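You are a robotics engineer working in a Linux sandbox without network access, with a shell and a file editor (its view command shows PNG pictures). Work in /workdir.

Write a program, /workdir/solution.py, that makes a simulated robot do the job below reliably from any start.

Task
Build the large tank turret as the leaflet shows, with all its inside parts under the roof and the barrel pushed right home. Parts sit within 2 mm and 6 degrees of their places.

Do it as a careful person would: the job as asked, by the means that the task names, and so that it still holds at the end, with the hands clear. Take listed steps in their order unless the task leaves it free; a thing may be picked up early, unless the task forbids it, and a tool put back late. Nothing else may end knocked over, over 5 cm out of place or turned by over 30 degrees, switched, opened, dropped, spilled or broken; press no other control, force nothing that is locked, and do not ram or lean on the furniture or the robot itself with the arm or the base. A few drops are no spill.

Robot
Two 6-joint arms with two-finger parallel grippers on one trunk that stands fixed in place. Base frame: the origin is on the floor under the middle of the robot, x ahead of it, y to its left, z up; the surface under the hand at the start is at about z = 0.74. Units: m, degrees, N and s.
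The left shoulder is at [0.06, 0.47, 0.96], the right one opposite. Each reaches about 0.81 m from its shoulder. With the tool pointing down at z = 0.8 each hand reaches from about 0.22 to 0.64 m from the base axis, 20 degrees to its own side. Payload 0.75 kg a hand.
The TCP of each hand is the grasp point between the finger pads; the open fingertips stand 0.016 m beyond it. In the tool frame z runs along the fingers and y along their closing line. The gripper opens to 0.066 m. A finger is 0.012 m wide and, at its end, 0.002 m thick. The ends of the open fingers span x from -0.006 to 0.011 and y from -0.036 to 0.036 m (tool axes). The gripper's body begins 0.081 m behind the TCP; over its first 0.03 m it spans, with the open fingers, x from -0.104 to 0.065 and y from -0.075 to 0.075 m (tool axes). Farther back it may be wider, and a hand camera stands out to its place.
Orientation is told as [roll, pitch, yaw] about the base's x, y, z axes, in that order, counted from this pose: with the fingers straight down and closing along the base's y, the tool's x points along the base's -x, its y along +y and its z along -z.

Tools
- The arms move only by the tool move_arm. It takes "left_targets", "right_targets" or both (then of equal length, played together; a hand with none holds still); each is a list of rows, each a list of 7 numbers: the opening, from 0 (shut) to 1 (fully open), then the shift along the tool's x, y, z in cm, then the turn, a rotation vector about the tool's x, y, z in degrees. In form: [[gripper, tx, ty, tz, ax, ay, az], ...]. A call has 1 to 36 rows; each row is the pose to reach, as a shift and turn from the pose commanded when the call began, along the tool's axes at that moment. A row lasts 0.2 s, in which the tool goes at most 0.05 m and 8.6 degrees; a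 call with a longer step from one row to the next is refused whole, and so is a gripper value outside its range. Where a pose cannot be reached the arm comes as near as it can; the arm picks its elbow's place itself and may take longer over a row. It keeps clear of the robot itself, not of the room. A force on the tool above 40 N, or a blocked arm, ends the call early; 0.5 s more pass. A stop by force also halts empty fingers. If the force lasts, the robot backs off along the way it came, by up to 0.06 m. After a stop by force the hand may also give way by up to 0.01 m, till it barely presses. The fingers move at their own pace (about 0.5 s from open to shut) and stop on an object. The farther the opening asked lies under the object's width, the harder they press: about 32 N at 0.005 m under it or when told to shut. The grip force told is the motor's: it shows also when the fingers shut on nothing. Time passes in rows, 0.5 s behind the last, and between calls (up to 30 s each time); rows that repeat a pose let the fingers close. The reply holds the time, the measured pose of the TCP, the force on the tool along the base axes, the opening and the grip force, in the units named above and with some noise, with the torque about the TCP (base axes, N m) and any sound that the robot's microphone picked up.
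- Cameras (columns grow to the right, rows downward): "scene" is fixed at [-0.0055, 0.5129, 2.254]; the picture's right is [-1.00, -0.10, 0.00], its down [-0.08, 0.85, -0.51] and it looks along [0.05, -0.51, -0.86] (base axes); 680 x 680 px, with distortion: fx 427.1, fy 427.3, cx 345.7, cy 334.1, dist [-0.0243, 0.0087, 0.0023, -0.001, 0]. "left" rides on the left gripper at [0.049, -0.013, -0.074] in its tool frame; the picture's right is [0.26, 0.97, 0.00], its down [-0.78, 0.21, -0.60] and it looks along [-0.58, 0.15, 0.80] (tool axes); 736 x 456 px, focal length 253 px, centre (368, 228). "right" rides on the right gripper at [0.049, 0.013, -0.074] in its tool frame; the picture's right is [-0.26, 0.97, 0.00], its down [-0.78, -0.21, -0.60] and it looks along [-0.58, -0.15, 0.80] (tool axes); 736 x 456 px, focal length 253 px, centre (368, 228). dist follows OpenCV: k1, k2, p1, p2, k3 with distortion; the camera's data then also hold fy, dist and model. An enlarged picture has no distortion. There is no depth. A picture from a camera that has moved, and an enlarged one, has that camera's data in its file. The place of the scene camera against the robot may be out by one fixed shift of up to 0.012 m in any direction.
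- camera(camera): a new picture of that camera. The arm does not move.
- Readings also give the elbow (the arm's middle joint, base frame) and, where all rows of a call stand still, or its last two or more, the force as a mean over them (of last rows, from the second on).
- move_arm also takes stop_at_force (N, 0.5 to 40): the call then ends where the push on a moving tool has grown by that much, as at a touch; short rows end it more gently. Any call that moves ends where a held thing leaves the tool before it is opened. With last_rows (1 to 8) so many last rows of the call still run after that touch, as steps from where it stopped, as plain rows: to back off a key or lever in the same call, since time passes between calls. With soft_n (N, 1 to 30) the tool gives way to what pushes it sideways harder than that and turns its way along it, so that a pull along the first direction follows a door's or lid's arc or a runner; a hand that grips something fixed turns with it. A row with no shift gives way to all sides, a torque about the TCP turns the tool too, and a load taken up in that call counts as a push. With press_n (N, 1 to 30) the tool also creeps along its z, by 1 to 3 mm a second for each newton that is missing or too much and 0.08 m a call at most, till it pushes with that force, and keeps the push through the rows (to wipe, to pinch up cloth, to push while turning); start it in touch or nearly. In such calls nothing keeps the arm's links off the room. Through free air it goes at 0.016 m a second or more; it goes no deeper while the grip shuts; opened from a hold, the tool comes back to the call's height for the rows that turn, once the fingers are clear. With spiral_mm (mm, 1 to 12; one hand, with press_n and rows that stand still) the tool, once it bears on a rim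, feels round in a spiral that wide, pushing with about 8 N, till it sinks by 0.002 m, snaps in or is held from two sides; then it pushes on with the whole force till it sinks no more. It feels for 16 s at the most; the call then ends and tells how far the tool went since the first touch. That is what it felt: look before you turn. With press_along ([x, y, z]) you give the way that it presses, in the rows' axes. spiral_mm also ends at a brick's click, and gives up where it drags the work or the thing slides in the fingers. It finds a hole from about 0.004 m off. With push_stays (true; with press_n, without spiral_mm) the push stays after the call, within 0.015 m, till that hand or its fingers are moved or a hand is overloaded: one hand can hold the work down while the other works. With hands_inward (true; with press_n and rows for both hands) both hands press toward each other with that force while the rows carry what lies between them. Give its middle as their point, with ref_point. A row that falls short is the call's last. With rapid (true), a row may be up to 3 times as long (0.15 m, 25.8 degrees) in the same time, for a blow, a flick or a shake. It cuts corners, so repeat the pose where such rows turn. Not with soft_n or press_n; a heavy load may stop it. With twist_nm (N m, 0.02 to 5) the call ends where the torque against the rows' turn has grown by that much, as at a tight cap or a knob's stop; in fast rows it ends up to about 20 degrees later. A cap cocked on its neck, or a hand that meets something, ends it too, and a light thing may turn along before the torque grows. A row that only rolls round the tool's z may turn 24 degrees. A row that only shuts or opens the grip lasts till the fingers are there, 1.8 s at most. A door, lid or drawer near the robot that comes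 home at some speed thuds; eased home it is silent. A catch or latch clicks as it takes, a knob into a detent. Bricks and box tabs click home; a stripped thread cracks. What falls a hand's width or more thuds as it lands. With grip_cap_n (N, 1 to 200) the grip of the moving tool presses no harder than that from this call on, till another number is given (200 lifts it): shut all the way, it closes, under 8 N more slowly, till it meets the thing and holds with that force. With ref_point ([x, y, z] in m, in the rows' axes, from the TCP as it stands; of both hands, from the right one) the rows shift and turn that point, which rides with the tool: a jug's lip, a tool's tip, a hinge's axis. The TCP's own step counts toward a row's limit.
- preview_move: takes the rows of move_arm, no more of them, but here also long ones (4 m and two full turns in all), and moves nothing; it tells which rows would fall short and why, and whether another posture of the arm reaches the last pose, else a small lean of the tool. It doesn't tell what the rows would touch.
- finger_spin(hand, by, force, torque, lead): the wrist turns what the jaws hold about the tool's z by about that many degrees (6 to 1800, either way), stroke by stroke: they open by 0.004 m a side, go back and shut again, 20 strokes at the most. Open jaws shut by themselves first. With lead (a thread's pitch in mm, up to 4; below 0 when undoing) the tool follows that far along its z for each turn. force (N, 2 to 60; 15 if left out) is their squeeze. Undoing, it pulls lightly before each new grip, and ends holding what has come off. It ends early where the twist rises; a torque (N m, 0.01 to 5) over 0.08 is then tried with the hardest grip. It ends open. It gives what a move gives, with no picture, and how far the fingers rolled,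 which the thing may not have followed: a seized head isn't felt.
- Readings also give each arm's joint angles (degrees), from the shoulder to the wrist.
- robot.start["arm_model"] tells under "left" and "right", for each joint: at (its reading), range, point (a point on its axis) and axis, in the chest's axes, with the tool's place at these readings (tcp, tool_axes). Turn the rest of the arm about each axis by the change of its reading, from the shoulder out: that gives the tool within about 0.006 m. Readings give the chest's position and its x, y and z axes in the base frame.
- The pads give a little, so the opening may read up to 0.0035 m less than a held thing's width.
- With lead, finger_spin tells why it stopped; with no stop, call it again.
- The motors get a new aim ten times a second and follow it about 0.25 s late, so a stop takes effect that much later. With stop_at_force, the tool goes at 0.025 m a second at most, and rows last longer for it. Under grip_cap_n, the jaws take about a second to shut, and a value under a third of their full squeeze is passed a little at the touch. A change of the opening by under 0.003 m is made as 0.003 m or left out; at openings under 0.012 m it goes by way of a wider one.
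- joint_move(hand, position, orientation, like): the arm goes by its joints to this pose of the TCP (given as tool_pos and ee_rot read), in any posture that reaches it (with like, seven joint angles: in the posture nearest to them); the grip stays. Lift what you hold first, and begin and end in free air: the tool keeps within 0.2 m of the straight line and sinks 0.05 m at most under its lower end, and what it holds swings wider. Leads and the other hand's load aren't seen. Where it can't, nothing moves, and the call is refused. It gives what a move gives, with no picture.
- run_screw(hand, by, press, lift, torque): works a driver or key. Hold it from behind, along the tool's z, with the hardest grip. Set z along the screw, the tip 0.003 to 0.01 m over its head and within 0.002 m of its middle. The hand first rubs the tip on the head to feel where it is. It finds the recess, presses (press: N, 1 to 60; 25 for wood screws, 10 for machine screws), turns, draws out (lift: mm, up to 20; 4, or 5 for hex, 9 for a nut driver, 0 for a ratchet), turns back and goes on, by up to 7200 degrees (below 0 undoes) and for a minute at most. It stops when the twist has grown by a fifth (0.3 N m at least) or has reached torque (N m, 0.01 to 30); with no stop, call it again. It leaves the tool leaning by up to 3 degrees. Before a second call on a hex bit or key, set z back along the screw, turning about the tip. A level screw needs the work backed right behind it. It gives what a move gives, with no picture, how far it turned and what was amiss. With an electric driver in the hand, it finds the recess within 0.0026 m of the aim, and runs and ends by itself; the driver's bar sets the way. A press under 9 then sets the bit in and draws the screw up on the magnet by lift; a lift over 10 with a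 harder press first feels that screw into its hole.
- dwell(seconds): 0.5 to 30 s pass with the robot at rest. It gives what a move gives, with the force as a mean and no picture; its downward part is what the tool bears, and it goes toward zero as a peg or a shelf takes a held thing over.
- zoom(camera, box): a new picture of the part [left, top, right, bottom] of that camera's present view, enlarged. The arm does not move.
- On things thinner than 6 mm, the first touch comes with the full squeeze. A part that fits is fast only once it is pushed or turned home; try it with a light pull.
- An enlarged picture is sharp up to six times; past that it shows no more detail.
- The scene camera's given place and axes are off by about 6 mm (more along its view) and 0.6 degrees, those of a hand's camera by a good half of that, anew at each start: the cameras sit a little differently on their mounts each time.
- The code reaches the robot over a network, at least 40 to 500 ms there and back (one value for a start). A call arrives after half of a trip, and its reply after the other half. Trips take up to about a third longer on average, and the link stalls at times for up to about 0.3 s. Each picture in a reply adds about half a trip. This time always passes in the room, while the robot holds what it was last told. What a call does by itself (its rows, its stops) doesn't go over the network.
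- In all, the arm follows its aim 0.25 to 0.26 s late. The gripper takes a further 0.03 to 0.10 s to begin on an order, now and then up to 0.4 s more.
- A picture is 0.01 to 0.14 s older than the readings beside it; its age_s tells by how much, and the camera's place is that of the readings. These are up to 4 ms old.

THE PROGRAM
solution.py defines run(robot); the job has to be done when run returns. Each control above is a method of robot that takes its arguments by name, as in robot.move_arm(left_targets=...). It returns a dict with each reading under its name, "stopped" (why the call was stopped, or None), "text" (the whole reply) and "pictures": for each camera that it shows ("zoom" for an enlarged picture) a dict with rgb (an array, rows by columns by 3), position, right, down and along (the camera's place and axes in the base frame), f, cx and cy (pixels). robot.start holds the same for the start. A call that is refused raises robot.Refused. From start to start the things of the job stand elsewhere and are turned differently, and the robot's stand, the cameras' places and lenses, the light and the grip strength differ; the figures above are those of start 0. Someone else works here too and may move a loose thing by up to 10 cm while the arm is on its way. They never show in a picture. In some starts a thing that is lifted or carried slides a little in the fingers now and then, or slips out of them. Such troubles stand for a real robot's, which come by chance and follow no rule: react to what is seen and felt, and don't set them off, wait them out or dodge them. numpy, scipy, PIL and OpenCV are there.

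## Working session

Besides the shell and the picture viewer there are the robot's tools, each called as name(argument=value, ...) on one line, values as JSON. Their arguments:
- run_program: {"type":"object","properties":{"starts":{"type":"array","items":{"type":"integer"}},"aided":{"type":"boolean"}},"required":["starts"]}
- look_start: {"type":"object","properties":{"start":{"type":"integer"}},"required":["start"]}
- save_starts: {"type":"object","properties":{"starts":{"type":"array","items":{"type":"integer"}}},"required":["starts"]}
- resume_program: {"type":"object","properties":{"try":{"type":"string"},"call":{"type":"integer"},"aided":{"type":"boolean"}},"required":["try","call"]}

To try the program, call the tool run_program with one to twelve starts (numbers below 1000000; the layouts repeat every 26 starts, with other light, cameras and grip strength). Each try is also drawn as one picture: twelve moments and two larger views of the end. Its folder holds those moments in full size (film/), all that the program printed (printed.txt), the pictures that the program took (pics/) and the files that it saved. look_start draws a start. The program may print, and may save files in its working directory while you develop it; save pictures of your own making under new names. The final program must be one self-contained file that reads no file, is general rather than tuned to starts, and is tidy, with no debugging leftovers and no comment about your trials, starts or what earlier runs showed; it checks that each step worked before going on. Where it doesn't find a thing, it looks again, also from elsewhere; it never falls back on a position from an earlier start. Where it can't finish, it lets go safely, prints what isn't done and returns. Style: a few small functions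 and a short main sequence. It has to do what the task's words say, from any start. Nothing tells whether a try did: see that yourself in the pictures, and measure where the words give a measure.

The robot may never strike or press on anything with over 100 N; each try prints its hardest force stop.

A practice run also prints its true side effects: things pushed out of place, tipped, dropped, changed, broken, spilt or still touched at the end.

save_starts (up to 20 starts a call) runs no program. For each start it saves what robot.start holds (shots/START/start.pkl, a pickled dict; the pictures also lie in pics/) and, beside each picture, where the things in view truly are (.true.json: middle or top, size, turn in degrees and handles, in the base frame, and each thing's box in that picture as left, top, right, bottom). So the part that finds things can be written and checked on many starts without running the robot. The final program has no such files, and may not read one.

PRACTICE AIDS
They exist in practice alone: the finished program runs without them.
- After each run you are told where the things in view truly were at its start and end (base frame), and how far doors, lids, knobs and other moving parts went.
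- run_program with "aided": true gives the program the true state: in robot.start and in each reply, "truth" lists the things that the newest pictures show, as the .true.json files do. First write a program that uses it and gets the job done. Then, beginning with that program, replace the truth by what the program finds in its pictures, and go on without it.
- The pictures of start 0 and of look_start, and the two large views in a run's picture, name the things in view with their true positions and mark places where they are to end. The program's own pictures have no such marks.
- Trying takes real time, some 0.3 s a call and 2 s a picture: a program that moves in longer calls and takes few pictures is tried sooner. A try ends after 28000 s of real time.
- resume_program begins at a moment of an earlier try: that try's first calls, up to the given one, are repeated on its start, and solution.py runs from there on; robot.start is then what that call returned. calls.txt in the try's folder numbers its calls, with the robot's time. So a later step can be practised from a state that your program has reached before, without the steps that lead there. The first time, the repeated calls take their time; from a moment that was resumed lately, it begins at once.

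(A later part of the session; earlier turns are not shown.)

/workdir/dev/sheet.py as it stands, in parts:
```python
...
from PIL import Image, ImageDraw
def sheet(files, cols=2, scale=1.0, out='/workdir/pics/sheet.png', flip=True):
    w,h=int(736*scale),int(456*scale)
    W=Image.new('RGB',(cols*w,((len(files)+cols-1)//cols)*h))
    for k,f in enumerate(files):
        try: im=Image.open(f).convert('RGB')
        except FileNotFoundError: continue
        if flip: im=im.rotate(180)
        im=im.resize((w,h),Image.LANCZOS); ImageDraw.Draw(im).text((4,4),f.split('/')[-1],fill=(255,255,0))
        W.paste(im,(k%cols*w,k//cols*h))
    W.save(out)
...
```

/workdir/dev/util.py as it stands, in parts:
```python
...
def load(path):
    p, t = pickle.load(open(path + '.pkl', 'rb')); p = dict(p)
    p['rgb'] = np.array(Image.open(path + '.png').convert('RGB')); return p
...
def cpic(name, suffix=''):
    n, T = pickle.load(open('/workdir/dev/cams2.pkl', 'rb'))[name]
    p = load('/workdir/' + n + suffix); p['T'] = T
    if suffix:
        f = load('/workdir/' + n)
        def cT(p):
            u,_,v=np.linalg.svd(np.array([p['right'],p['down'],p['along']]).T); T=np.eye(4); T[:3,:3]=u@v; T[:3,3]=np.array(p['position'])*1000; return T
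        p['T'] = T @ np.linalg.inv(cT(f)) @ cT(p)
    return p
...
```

View /workdir/pics/rect.png

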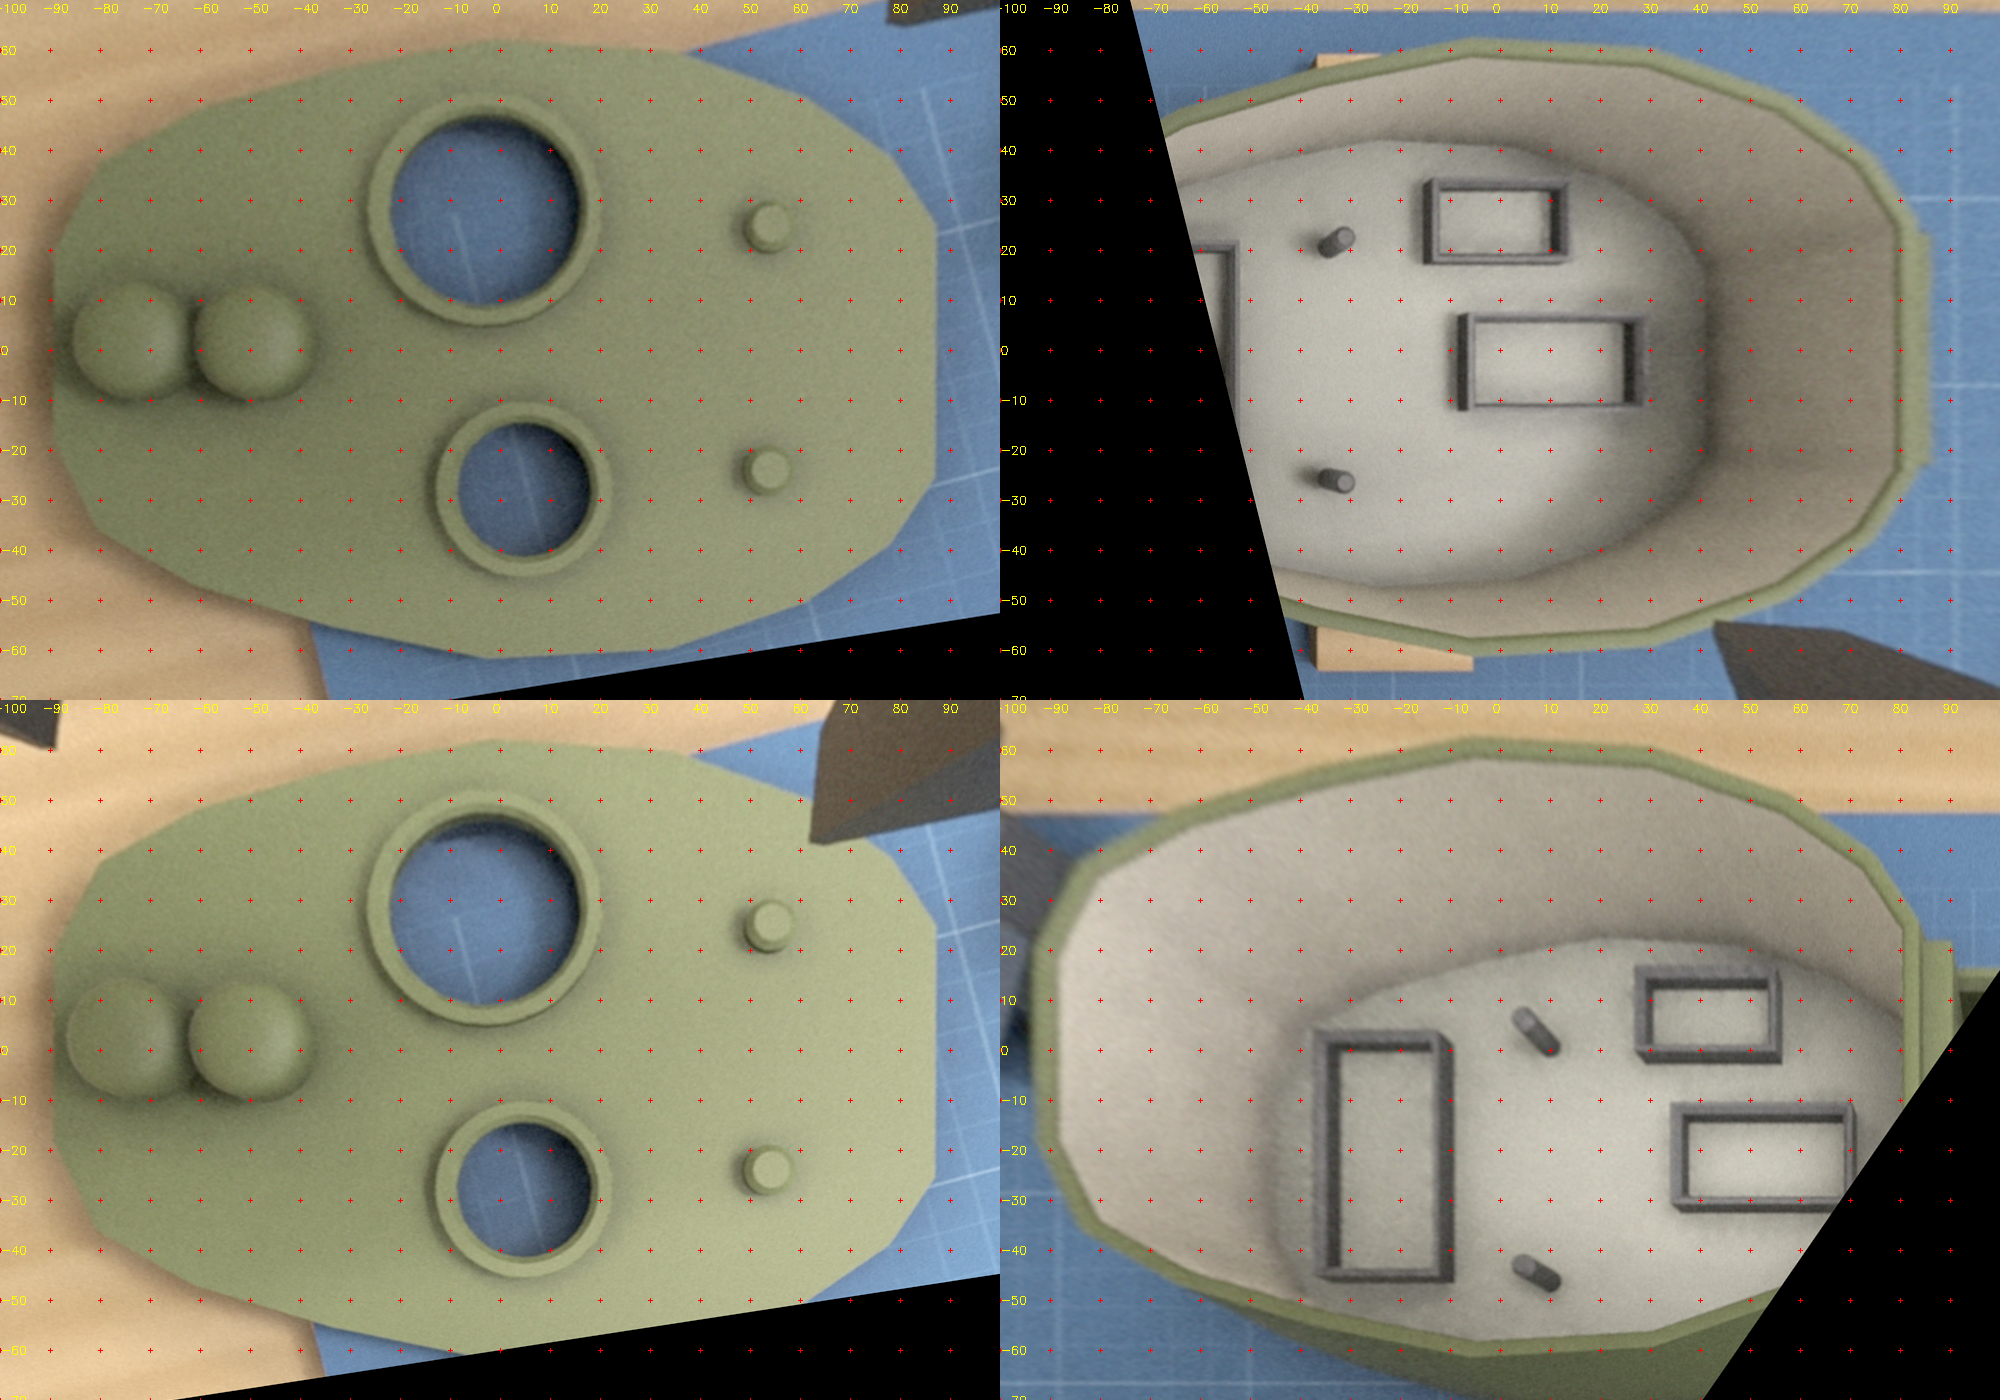

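```bash
cd /workdir; mkdir -p src; cat > src/a_geom.py <<'E'
"""Builds the large tank turret of the leaflet with two arms and their hand cameras.

Lengths are in millimetres, angles in degrees, and poses are 4 x 4 matrices in the base frame.
"""
import itertools

import cv2
import numpy as np
from scipy.optimize import least_squares
from scipy.spatial import cKDTree
from scipy.spatial.transform import Rotation

# ---------------------------------------------------------------- poses and meshes

X, Y, Z = np.eye(3)
inv = np.linalg.inv
norm = np.linalg.norm


class Trouble(Exception):
    """A step did not work out."""


def unit(v):
    return v / np.maximum(norm(v, axis=-1, keepdims=True), 1e-9)


def pose(axes=np.eye(3), place=(0, 0, 0)):
    T = np.eye(4)
    T[:3, :3], T[:3, 3] = axes, place
    return T


def shift(x=0, y=0, z=0):
    return pose(place=(x, y, z))


def turn(axis, degrees=1):
    return pose(Rotation.from_rotvec(np.multiply(axis, degrees), degrees=True).as_matrix())


def motion(x):
    """The pose with rotation vector x[:3] and shift x[3:]."""
    return shift(*x[3:]) @ turn(x[:3])


def rotation_vector(T):
    return Rotation.from_matrix(T[:3, :3]).as_rotvec(degrees=True)


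def apply(T, points):
    return points @ T[:3, :3].T + T[:3, 3]


def lathe(profile, paint, at=np.eye(4), sides=24):
    """A turned body; its (radius, height) profile runs outward, upward and inward."""
    a = np.radians(np.arange(sides) * 360 / sides)
    return apply(at, np.array([np.c_[r * np.cos(a), r * np.sin(a), np.full(sides, z)] for r, z in profile])), paint


def prism(outline, profile, paint):
    """A body over a convex outline; its profile holds (outset, height), with outset None for the middle."""
    outline = np.array(outline, float)
    after = unit(np.roll(outline, -1, 0) - outline) @ [[0, -1], [1, 0]]
    before = np.roll(after, 1, 0)
    mitre = (after + before) / (1 + (after * before).sum(1))[:, None]
    rings = [0 * outline + outline.mean(0) if d is None else outline + d * mitre for d, _ in profile]
    return np.array([np.c_[ring, np.full(len(ring), z)] for ring, (_, z) in zip(rings, profile)]), paint


def oblong(x0, x1, y0, y1):
    return [(x0, y0), (x1, y0), (x1, y1), (x0, y1)]


def box(x0, x1, y0, y1, z0, z1, paint, at=np.eye(4)):
    rings, _ = prism(oblong(x0, x1, y0, y1), [(None, z0), (0, z0), (0, z1), (None, z1)], paint)
    return apply(at, rings), paint


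class Mesh:
    """Painted four-cornered faces and the edges between them, made of bodies given as stacks of rings."""

    def __init__(self, *bodies):
        faces, paints, edges, sides = [], [], [], []
        for rings, paint in bodies:
            ahead = np.roll(rings, -1, 1)
            bands, n = len(rings) - 1, rings.shape[1]
            index = len(paints) + np.arange(bands * n).reshape(bands, n)
            faces.append(np.stack([rings[:-1], ahead[:-1], ahead[1:], rings[1:]], 2).reshape(-1, 4, 3))
            paints += list(np.repeat(np.broadcast_to(paint, bands), n))
            for end, axis in ((ahead[:-1], 0), (rings[1:], 1)):
                edges.append(np.stack([rings[:-1], end], 2).reshape(-1, 2, 3))
                sides.append(np.c_[index.ravel(), np.roll(index, 1, axis).ravel()])
        self.faces, self.paints = np.concatenate(faces), np.array(paints)
        self.edges, self.sides = np.concatenate(edges), np.concatenate(sides)
        self.normals = unit(np.cross(self.faces[:, 2] - self.faces[:, 0], self.faces[:, 3] - self.faces[:, 1]))
        a, b = self.sides.T
        self.marked = ((self.normals[a] * self.normals[b]).sum(1) < .8) | (self.paints[a] != self.paints[b])
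        self.corners = np.unique(self.faces.reshape(-1, 3).round(2), axis=0)
        self.middle = (self.corners.min(0) + self.corners.max(0)) / 2
        self.radius = norm(self.corners - self.middle, axis=1).max()


def first_hit(faces, rays):
    """Depth and index of the face that each ray from the origin meets first; index -1 for none."""
    normals = np.cross(faces[:, 2] - faces[:, 0], faces[:, 3] - faces[:, 1])
    offsets = (normals * faces[:, 0]).sum(1)
    front = np.flatnonzero(offsets < 0)
    walls = np.cross(faces[front], np.roll(faces[front], -1, 1)).astype('f4')
    rays = rays.astype('f4')
    inside = np.ones((len(rays), len(front)), bool)
    for k in range(4):
        inside &= rays @ walls[:, k].T <= 1e-4
    ray, face = np.nonzero(inside)
    face = front[face]
    reach = offsets[face] / np.minimum((rays[ray] * normals[face]).sum(1), -1e-9)
    order = np.argsort(-reach)
    depth, index = np.full(len(rays), np.inf), np.full(len(rays), -1)
    depth[ray[order]], index[ray[order]] = reach[order], face[order]
    return depth, index
E
cat > dev/shapes0.py <<'E'
GREEN, BROWN, BRASS, RED, BLACK, GREY, WHITE, STEEL, WOOD, BLUE = range(10)
ALONG_X, ALONG_Y = turn(Y, 90), turn(X, -90)
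def rod(r, z0, z1, paint, at=np.eye(4), sides=24): return lathe([(0,z0),(r,z0),(r,z1),(0,z1)], paint, at, sides)
def outline(p):
    half=[(p['ox%d'%k],p['oy%d'%k]) for k in range(9)]
    return half+[(x,-y) for x,y in half[::-1]]
OUT={}
for k,(x,y) in enumerate([(88,25),(78.7,39),(61.7,50),(35.7,59.3),(-1.3,61.7),(-33,55.5),(-60,47),(-79,37),(-88,18)]): OUT['ox%d'%k]=x; OUT['oy%d'%k]=y
def frame(p,x,y,a,b):
    return prism(oblong(x-a,x+a,y-b,y+b),[(0,p['fl']),(p['ft'],p['fl']),(p['ft'],p['fh']),(p['fc'],p['fh']),(0,p['fh']-p['fd']),(0,p['fl'])],GREY)
P={}; M={}
P['shell']=dict(OUT,h=50,t=3,fl=3,w1=5,z1=20,w0=1,fw=-2,ft=2,fh=9,fc=1.5,fd=1.5,rx=-55.5,ra=13.3,rb=28.3,dx=28,dy=37.5,da=15.3,db=8.3,bx=42,ba=20.3,bb=10.3,px=-14.5,py=30.3,pr=2.7,ph=14,pc=1.5,pt=1.5,bf=95.5,bw=23,bh=46,gi=20.3,go=23,gh=37,gl=101,gf=103,gw=14,sh=5,w2=3.3,z2=35,w3=4.5,z3=10)
M['shell']=lambda p: Mesh(
  prism(outline(p),[(None,0),(p['w0'],0),(p['w3'],p['z3']),(p['w1'],p['z1']),(p['w2'],p['z2']),(0,p['h']),(-p['t'],p['h']),(p['w1']-p['t'],p['z1']),(p['fw'],p['fl']),(None,p['fl'])],[GREEN]*6+[WHITE]*3),
  frame(p,p['rx'],0,p['ra'],p['rb']),frame(p,p['dx'],p['dy'],p['da'],p['db']),frame(p,p['bx'],0,p['ba'],p['bb']),
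  *[lathe([(0,p['fl']),(p['pr'],p['fl']),(p['pr'],p['ph']-p['pc']),(p['pt'],p['ph']),(0,p['ph'])],GREY,shift(p['px'],s*p['py']),12) for s in (1,-1)],
  box(88,p['bf'],-p['bw'],p['bw'],0,p['bh'],GREEN), box(p['bf'],p['gf'],-p['go'],p['go'],0,p['sh'],GREEN),
  *[box(p['bf'],p['gl'],*sorted((s*p['gi'],s*p['go'])),p['sh'],p['gh'],GREEN) for s in (1,-1)],
  *[box(p['gl'],p['gf'],*sorted((s*p['gw'],s*p['go'])),p['sh'],p['gh'],GREEN) for s in (1,-1)])
def ring(p,x,y,ri,ro): return lathe([(ri,0),(ro,0),(ro,p['t']),(ro,p['rh']),(ri+p['rc'],p['rh']),(ri,p['rh']-p['rc']),(ri,0)],GREEN,shift(x,y))
def dome(p,x): return lathe([(0,p['t']),(p['dr'],p['t']),(p['dr'],p['d1']),(p['dr2'],p['d2']),(p['dr3'],p['d3']),(0,p['d4'])],GREEN,shift(x,0),16)
P['roof']=dict(OUT,t=3.5,lh=5,li=3.3,lb=4.8,rh=6.5,rc=.8,ax=-2,ay=27.5,ai=18.5,ao=23,bx=5,by=-28,bi=13.2,bo=17,dr=11.5,d1=13,dr2=9.5,d2=16.5,dr3=5,d3=18.3,d4=18.8,x1=-46,x2=-68,sx=53,sy=24,sr=4.5,sh=8)
M['roof']=lambda p: Mesh(prism(outline(p),[(None,-p['lh']),(-p['lb'],-p['lh']),(-p['li'],0),(0,0),(0,p['t']),(None,p['t'])],[GREY,GREY,GREEN,GREEN,GREEN]),
  *[lathe([(p[k+'i'],p['t']),(p[k+'o'],p['t']),(p[k+'o'],p['rh']),(p[k+'i']+p['rc'],p['rh']),(p[k+'i'],p['rh']-p['rc']),(p[k+'i'],p['t'])],GREEN,shift(p[k+'x'],p[k+'y'])) for k in 'ab'],
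  dome(p,p['x1']),dome(p,p['x2']),*[rod(p['sr'],p['t'],p['sh'],GREEN,shift(p['sx'],s*p['sy']),12) for s in (1,-1)])
P['radio']=dict(a=15,b=8,h=26,la=12,lb=5,kx=7.5,kr=2.3,kh=27)
M['radio']=lambda p: Mesh(box(-p['a'],p['a'],-p['b'],p['b'],0,p['h'],BLACK),box(-p['la'],p['la'],-p['lb'],p['lb'],p['h'],p['h']+.2,WHITE),*[rod(p['kr'],p['h']+.2,p['kh'],RED,shift(s*p['kx']),10) for s in (-1,0,1)])
P['rack']=dict(a=13,b=28,h=10,r=4,sx=8.5,z1=14.5,z2=24.5,l=27,ty=17,tw=1,th=30,ta=12.8,c=1)
M['rack']=lambda p: Mesh(box(-p['a'],p['a'],-p['b'],p['b'],0,p['h'],WHITE),*[lathe([(0,-p['l']),(p['r']-p['c'],-p['l']),(p['r'],p['c']-p['l']),(p['r'],p['l']-p['c']),(p['r']-p['c'],p['l']),(0,p['l'])],BRASS,shift(s*p['sx'],0,z)@ALONG_Y,12) for s in (-1,0,1) for z in (p['z1'],p['z2'])],*[box(-p['ta'],p['ta'],s*p['ty']-p['tw'],s*p['ty']+p['tw'],p['h'],p['th'],WHITE) for s in (1,-1)])
P['seat']=dict(r=11,s=8,z=16,h=26,c=1.5,cz=1.5,b=3,bc=4.5,lc=1)
M['seat']=lambda p: Mesh(lathe([(0,10),(p['b'],10),(p['b'],1.5),(p['bc'],0),(p['s'],0),(p['s'],p['z']),(p['r']-p['lc'],p['z']),(p['r'],p['z']+p['lc']),(p['r'],p['h']-p['cz']),(p['r']-p['c'],p['h']),(0,p['h'])],[GREY]*5+[BROWN]*5))
P['breech']=dict(a=20,b=10,h=19,x0=-33,x1=-5,w=12,z0=13,z1=37,tx=39,tr=8,tz=26,px0=-28,px1=-11,pw=7)
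M['breech']=lambda p: Mesh(box(-p['a'],p['a'],-p['b'],p['b'],0,p['h'],BLACK),box(p['x0'],p['x1'],-p['w'],p['w'],p['z0'],p['z1'],STEEL),box(p['px0'],p['px1'],-p['pw'],p['pw'],p['z1'],p['z1']+.3,BLACK),rod(p['tr'],p['x1'],p['tx'],GREY,shift(z=p['tz'])@ALONG_X))
P['cupola']=dict(r=22.5,i=15,ic=16.5,icz=1.5,h=18,s=4,sr=18.3,sb=17.3,sz=11,sw=4,st=1.2,so=23,oc=.6)
M['cupola']=lambda p: Mesh(lathe([(p['i'],-p['s']),(p['sb'],-p['s']),(p['sr'],0),(p['r'],0),(p['r'],p['h']-p['oc']),(p['r']-p['oc'],p['h']),(p['ic'],p['h']),(p['i'],p['h']-p['icz']),(p['i'],0),(p['i'],-p['s'])],[GREY]*2+[GREEN]*6+[GREY],sides=30),*[box(22,p['so'],-p['sw'],p['sw'],p['sz']-p['st'],p['sz']+p['st'],BLACK,turn(Z,60*k)) for k in range(6)])
P['wide']=dict(r=21,t=2.5,t2=5,k=6.3,h=17,kc=1.5,kz=1.5,s=4,sr=14.8,sb=13.8,b0=11.5,b1=13.7)
M['wide']=lambda p: Mesh(lathe([(0,-p['s']),(p['sb'],-p['s']),(p['sr'],0),(p['r'],0),(p['r'],p['t']),(p['k'],p['t2']),(p['k'],p['b0']),(p['k'],p['b1']),(p['k'],p['h']-p['kz']),(p['k']-p['kc'],p['h']),(0,p['h'])],[GREY]*2+[GREEN]*4+[BLACK]+[GREEN]*3))
P['small']=dict(r=17,t=2.5,c=1,t2=3.5,a=10,b=2.5,h=15,s=4,sr=13,sb=12)
M['small']=lambda p: Mesh(lathe([(0,-p['s']),(p['sb'],-p['s']),(p['sr'],0),(p['r'],0),(p['r'],p['t']),(p['r']-p['c'],p['t2']),(0,p['t2'])],[GREY]*2+[GREEN]*4),box(-p['a'],p['a'],-p['b'],p['b'],p['t2'],p['h'],GREY))
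P['mantlet']=dict(t=5,w=20,h=38,r=11,l=32,z=19,hr=4.7,hc=6.5,hd=2)
M['mantlet']=lambda p: Mesh(box(0,p['t'],-p['w'],p['w'],0,p['h'],GREEN),lathe([(0,p['t']),(p['r'],p['t']),(p['r'],p['l']),(p['hc'],p['l']),(p['hr'],p['l']-p['hd']),(p['hr'],7),(0,7)],GREEN,shift(z=p['z'])@ALONG_X))
P['barrel']=dict(pl=24,pr=4.5,pc=1.5,pt=3.3,r0=6.5,r1=5,l1=203,r2=5.6,l=213)
M['barrel']=lambda p: Mesh(lathe([(0,-p['pl']),(p['pt'],-p['pl']),(p['pr'],p['pc']-p['pl']),(p['pr'],0),(p['r0'],0),(p['r1'],p['l1']),(p['r2'],p['l1']),(p['r2'],p['l']),(0,p['l'])],[STEEL]*3+[GREEN]*5,ALONG_X,16))
E
cat > dev/shapefit.py <<'E'
import sys, pickle; sys.path.insert(0,'/workdir/dev')
exec(open('/workdir/src/a_geom.py').read()); exec(open('/workdir/dev/shapes0.py').read())
import util, os
from PIL import Image
np.set_printoptions(suppress=True,linewidth=200,precision=2)
class Pic:
    def __init__(s,p,T=None,name=''):
        s.rgb=p['rgb']; s.f=p['f']; s.c=np.array([p['cx'],p['cy']]); s.pose=p['T'] if T is None else T; s.name=name
        s.img=cv2.GaussianBlur(np.sqrt(s.rgb.astype('f4')+4),(0,0),1.0)
    def proj(s,Q): return Q[...,:2]/Q[...,2:]*s.f+s.c
    def samp(s,uv): return cv2.remap(s.img,(uv-.5).astype('f4'),None,cv2.INTER_LINEAR,borderMode=cv2.BORDER_REPLICATE)
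def contour(m,C,pic,step=6):
    F=apply(C,m.faces); front=((m.normals@C[:3,:3].T)*F[:,0]).sum(1)<0
    a,b=front[m.sides.T]; E=apply(C,m.edges)
    e=np.flatnonzero(((a!=b)|(a&m.marked))&(E[:,:,2].min(1)>10)&(norm(E[:,1]-E[:,0],axis=1)>.3))
    L=norm(np.diff(pic.proj(E[e]),axis=1)[:,0],axis=1); cum=np.r_[0,np.cumsum(L)]
    s=np.arange(step/2,cum[-1],step); k=np.searchsorted(cum,s)-1; t=(s-cum[k])/L[k]; e=e[k]
    Q=E[e,0]+t[:,None]*(E[e,1]-E[e,0]); uv=pic.proj(Q)
    d,_=first_hit(F,Q/Q[:,2:]); ok=(d>Q[:,2]-.7)&(uv>4).all(1)&(uv<np.array(pic.rgb.shape[1::-1])-4).all(1)
    return e[ok],t[ok]
def pts(m,e,t): return m.edges[e,0]+t[:,None]*(m.edges[e,1]-m.edges[e,0])
def search(m,C,pic,rng):
    e,t=contour(m,C,pic)
    if len(e)==0: return None
    uv=pic.proj(apply(C,pts(m,e,t))); tg=unit(pic.proj(apply(C,pts(m,e,t+.01)))-uv); n=tg@[[0,1],[-1,0]]
    s=np.arange(-rng-1,rng+1.1,.5); pr=np.mean([pic.samp(uv[:,None]+a*tg[:,None]+s[None,:,None]*n[:,None]) for a in (-2,0,2)],0)
    g=norm(pr[:,2:]-pr[:,:-2],axis=2); s=s[1:-1]
    pk=(g[:,1:-1]>=g[:,:-2])&(g[:,1:-1]>=g[:,2:]); gg=g[:,1:-1]
    sc=pk*np.minimum(gg,.6)*np.exp(-.5*(s[1:-1]/(rng/2))**2); j=sc.argmax(1)+1; i=np.arange(len(j))
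    a,b,c=g[i,j-1],g[i,j],g[i,j+1]; off=s[j]+.25*(a-c)/np.minimum(a-2*b+c,-1e-6)
    w=np.clip((b-.04)/.2,0,1)*(sc.max(1)>0)
    return e,t,uv+np.clip(off,-rng,rng)[:,None]*n,n,w
def fit(kind,groups,free,ranges=(8,5,3,3),sig=1.0,camfree=.3):
    "groups: list of [T, pics, pose prior sigma(6)]"
    p=P[kind]
    for rng in ranges:
        m=M[kind](p); obs=[]
        for gi,(T,pics,_) in enumerate(groups):
            for pic in pics:
                o=search(m,inv(pic.pose)@T,pic,rng)
                if o: obs.append((gi,pic,o))
        p0=dict(p); nf=len(free); ng=len(groups)
        dm=[M[kind]({**p0,k:p0[k]+.01}) for k in free]
        base=[pts(m,o[0],o[1]) for _,_,o in obs]; D=[np.array([(pts(d,o[0],o[1])-b)/.01 for d in dm]).reshape(nf,len(b),3) for (_,_,o),b in zip(obs,base)]
        def res(x):
            r=[]
            for k,((gi,pic,(e,t,uv,n,w)),b,d) in enumerate(zip(obs,base,D)):
                Q=apply(inv(pic.pose)@groups[gi][0]@motion(x[nf+6*gi:nf+6*gi+6]),b+np.tensordot(x[:nf],d,1))
                c=x[nf+6*ng+2*k:nf+6*ng+2*k+2]; Q=Q+[*c,0]
                q=((pic.proj(Q)-uv)*n).sum(1); r.append(np.sqrt(w)*q/np.sqrt(1+(q/(rng/4))**2)**.9)
            return np.concatenate(r+[x[:nf]/sig,x[nf:nf+6*ng]/np.concatenate([g[2] for g in groups]),x[nf+6*ng:]/camfree*5])
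        x=np.zeros(nf+6*ng+2*len(obs))
        for _ in range(4):
            r=res(x); J=np.array([(res(x+1e-4*v)-r)/1e-4 for v in np.eye(len(x))]).T
            x=x-np.linalg.solve(J.T@J,J.T@r)*.8
        for k,v in zip(free,x): p[k]+=v
        for gi,g in enumerate(groups): g[0]=g[0]@motion(x[nf+6*gi:nf+6*gi+6])
    sd=np.sqrt(np.diag(inv(J.T@J)))*2
    if free: print(kind,' '.join('%s=%.2f%s'%(k,p[k],'?' if s>.3 else '') for k,s in zip(free,sd)))
    for g in groups: print('  pose',g[0][:3,3],Rotation.from_matrix(g[0][:3,:3]).as_euler('xyz',degrees=True))
def draw(kind,groups,cols=3,scale=.9,out='/workdir/pics/sheet.png',sel=None):
    m=M[kind](P[kind]); ims=[]
    for T,pics,_ in groups:
        for pic in pics:
            if sel and pic.name not in sel: continue
            C=inv(pic.pose)@T; e,t=contour(m,C,pic,5); uv=pic.proj(apply(C,pts(m,e,t)))
            im=cv2.resize((255*(pic.rgb/255)**.65).astype('u1'),None,fx=scale,fy=scale,interpolation=cv2.INTER_AREA if scale<1 else cv2.INTER_CUBIC)
            for u,v in (uv*scale).astype(int): im[v,u]=(255,0,255) ; im[v,min(u+1,im.shape[1]-1)]=(255,0,255)
            im=cv2.resize(im[::-1,::-1].copy(),(int(736*scale),int(456*scale))); cv2.putText(im,pic.name,(3,12),0,.4,(255,255,0)); ims.append(im)
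    while len(ims)%cols: ims.append(0*ims[0])
    Image.fromarray(np.vstack([np.hstack(ims[k:k+cols]) for k in range(0,len(ims),cols)])).save(out)
def C(*names): return [Pic(util.cpic(n.split(':')[0],n.split(':')[1] if ':' in n else 'z'),name=n) for n in names]
FLAT=np.array([.01,.01,50,50,50,.01]); FREE=np.full(6,50.); ROUND=np.array([.01,.01,.01,50,50,.01]); AXIAL=np.array([50,50,.01,50,50,50])
def save():
    old=pickle.load(open('/workdir/dev/P.pkl','rb')) if os.path.exists('/workdir/dev/P.pkl') else {}
    pickle.dump(P,open('/workdir/dev/P.pkl','wb'))
if os.path.exists('/workdir/dev/P.pkl'):
    for k,v in pickle.load(open('/workdir/dev/P.pkl','rb')).items():
        if k in P: P[k].update({a:b for a,b in v.items() if a in P[k]})
E
cat > /tmp/a.py <<'E'
exec(open('/workdir/dev/shapefit.py').read())
G=[[shift(55,54.5,0)@turn(Z,-90),C('shell_a','shell_b','shell_c','shell_i','shell_j','shell_e','shell_g','shell_k','shell_l','shell_m','shell_l:z0'),FLAT]]
fit('shell',G,[],(8,5))
draw('shell',G)
E
time python /tmp/a.py
```

```text
  pose [55.38 54.52  0.03] [  0.01   0.05 -90.26]
real	0m2.464s
user	0m3.044s
sys	0m0.080s
```

View /workdir/pics/sheet.png

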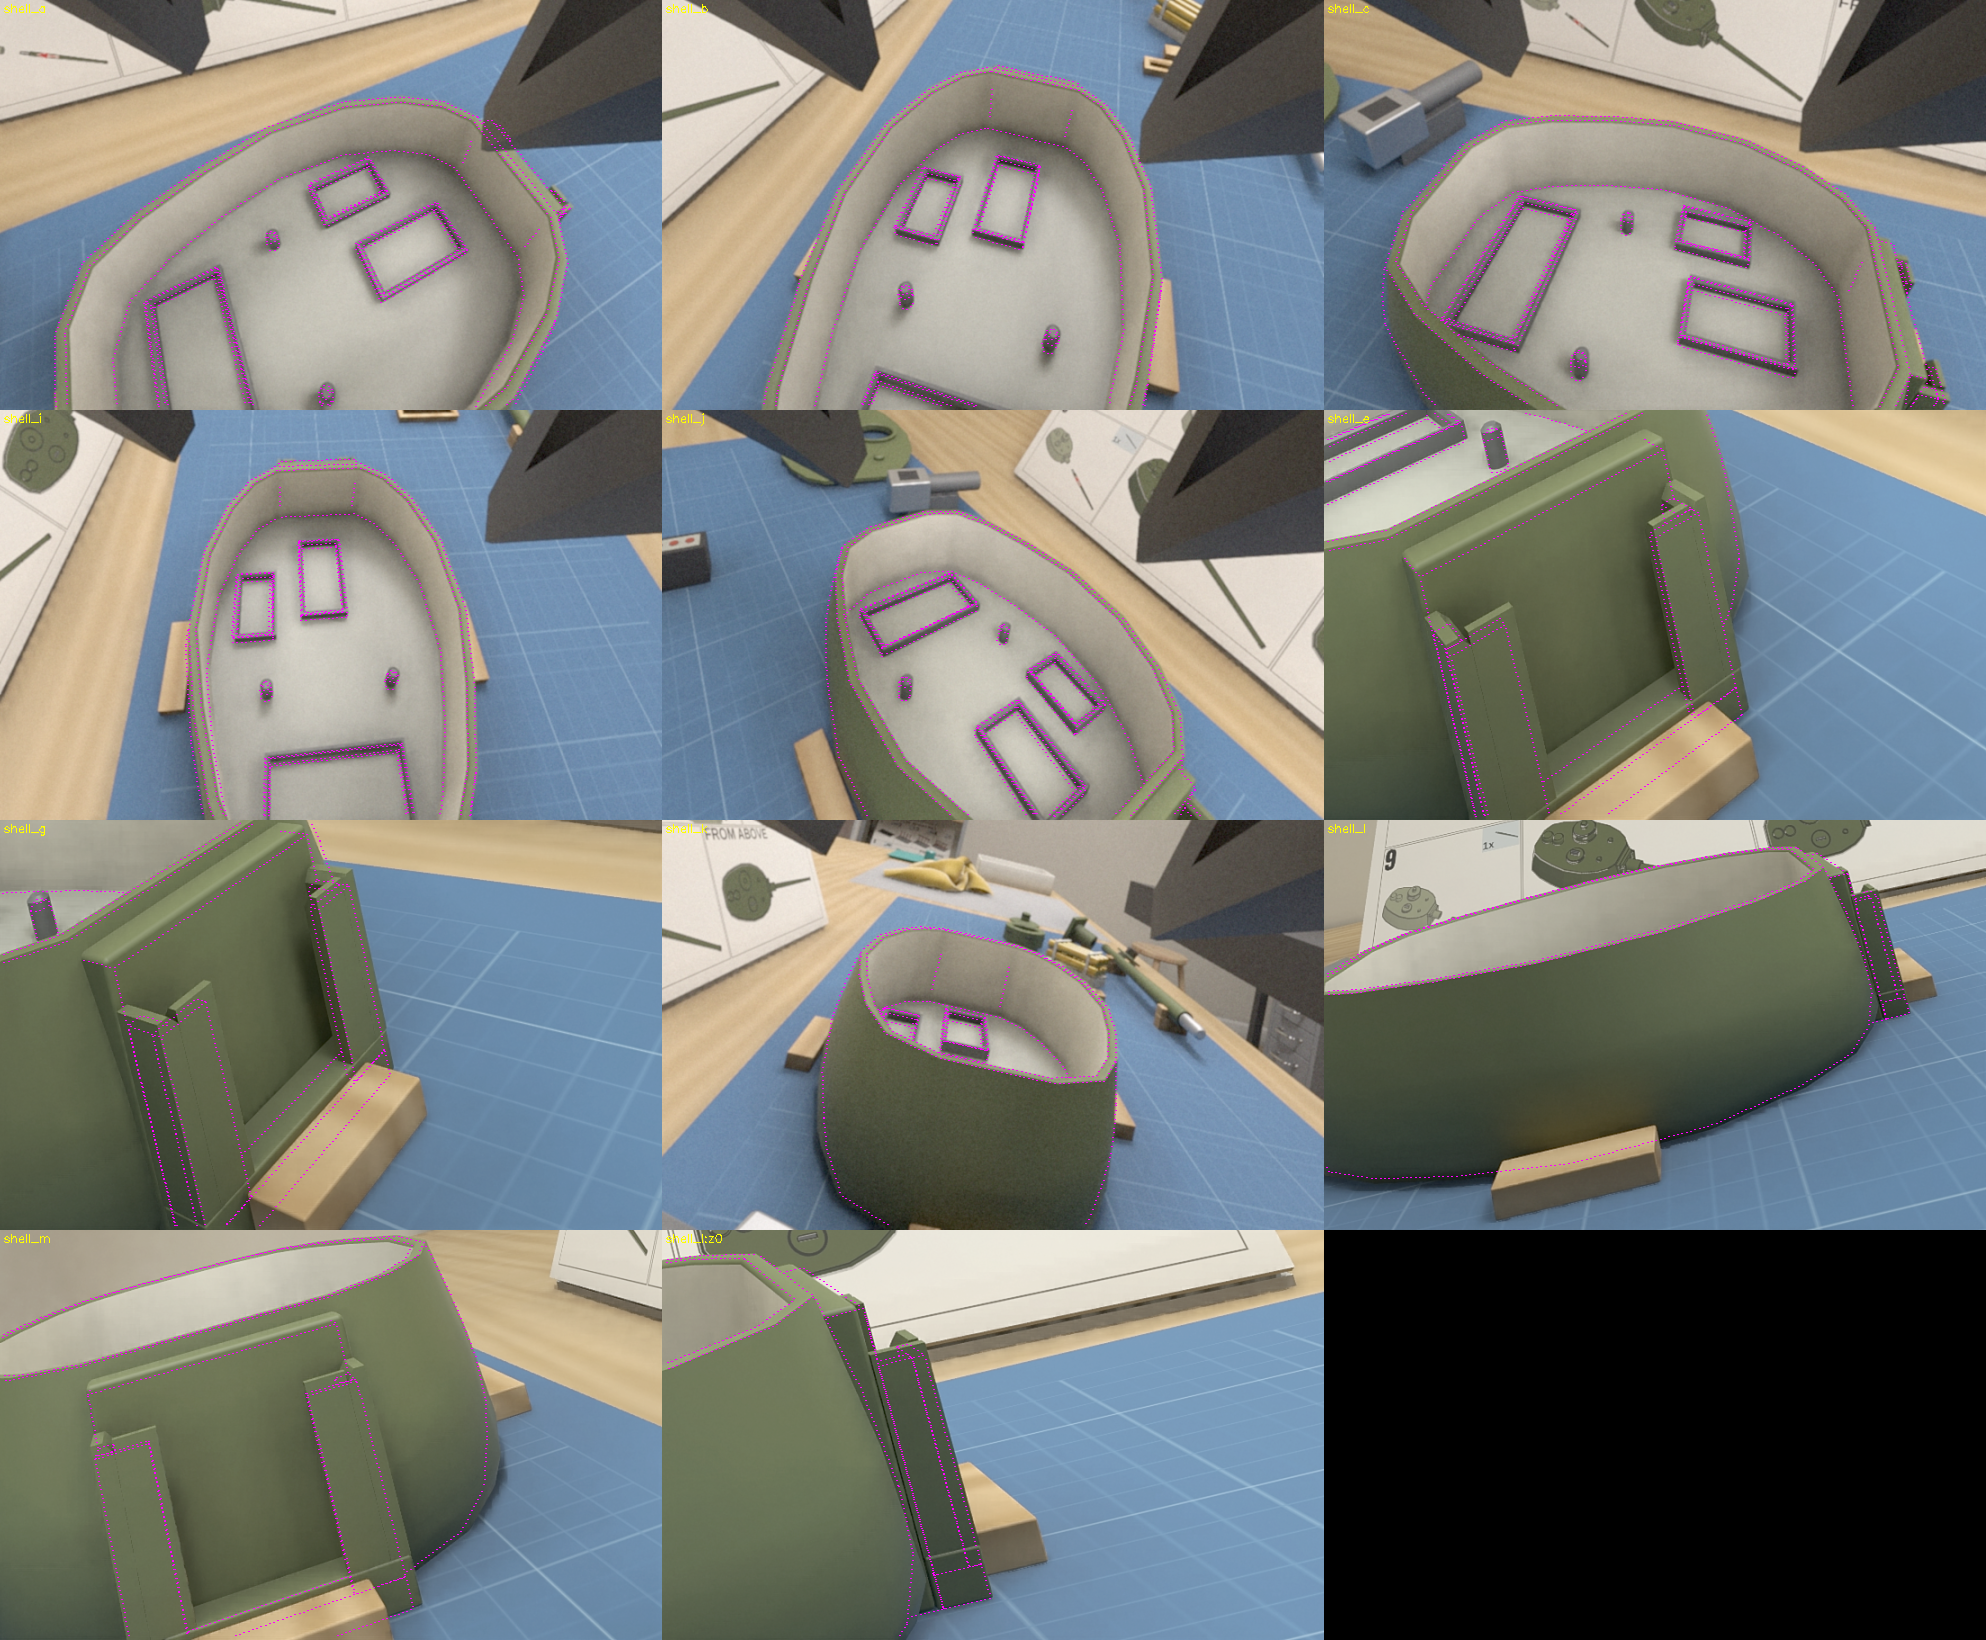

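```bash
cd /workdir; cat > /tmp/a.py <<'E'
exec(open('/workdir/dev/shapefit.py').read())
p=P['shell']; p.update(bh=47,gh=38.5,sh=7,gf=104,go=23.5,gw=13,ph=15,w0=3,w3=5.5,w1=5.5)
G=[[shift(55.4,54.5,0)@turn(Z,-90.2),C('shell_a','shell_b','shell_c','shell_i','shell_j','shell_e','shell_g','shell_k','shell_l','shell_m','shell_l:z0',*[f'shell_{a}:z{k}' for a in 'bcij' for k in range(3)]),np.array([.01,.01,50,50,50,.01])]]
fit('shell',G,[k for k in p if k not in ('z1','z2','z3','ox0')],(12,8,5,4,3))
save()
draw('shell',G,sel=['shell_b:z0','shell_b:z1','shell_b:z2','shell_j:z0','shell_j:z1','shell_j:z2','shell_e','shell_g','shell_k','shell_l','shell_m','shell_l:z0'])
E
time python /tmp/a.py
```

```text
shell oy0=25.33 ox1=79.09 oy1=38.70 ox2=61.91 oy2=50.52 ox3=34.71 oy3=59.92 ox4=-0.94 oy4=61.91 ox5=-30.86? oy5=55.93 ox6=-59.22? oy6=47.53 ox7=-78.76 oy7=36.78 ox8=-87.72 oy8=19.40? h=50.10 t=3.33 fl=4.14 w1=4.68 w0=2.44 fw=-3.72 ft=2.36 fh=9.89 fc=2.37 fd=1.17 rx=-54.76 ra=12.75 rb=28.46 dx=28.16 dy=36.83 da=15.42 db=7.76 bx=41.65 ba=19.85 bb=10.39 px=-14.02 py=30.16 pr=2.95 ph=16.07 pc=1.34 pt=1.81 bf=94.38 bw=24.08 bh=46.70 gi=19.70 go=24.11 gh=39.22 gl=101.73 gf=103.29 gw=13.08 sh=6.33 w2=2.35 w3=5.57
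  pose [55.53 54.52  0.01] [  0.08   0.09 -89.97]
real	0m10.169s
user	0m13.199s
sys	0m0.232s
```

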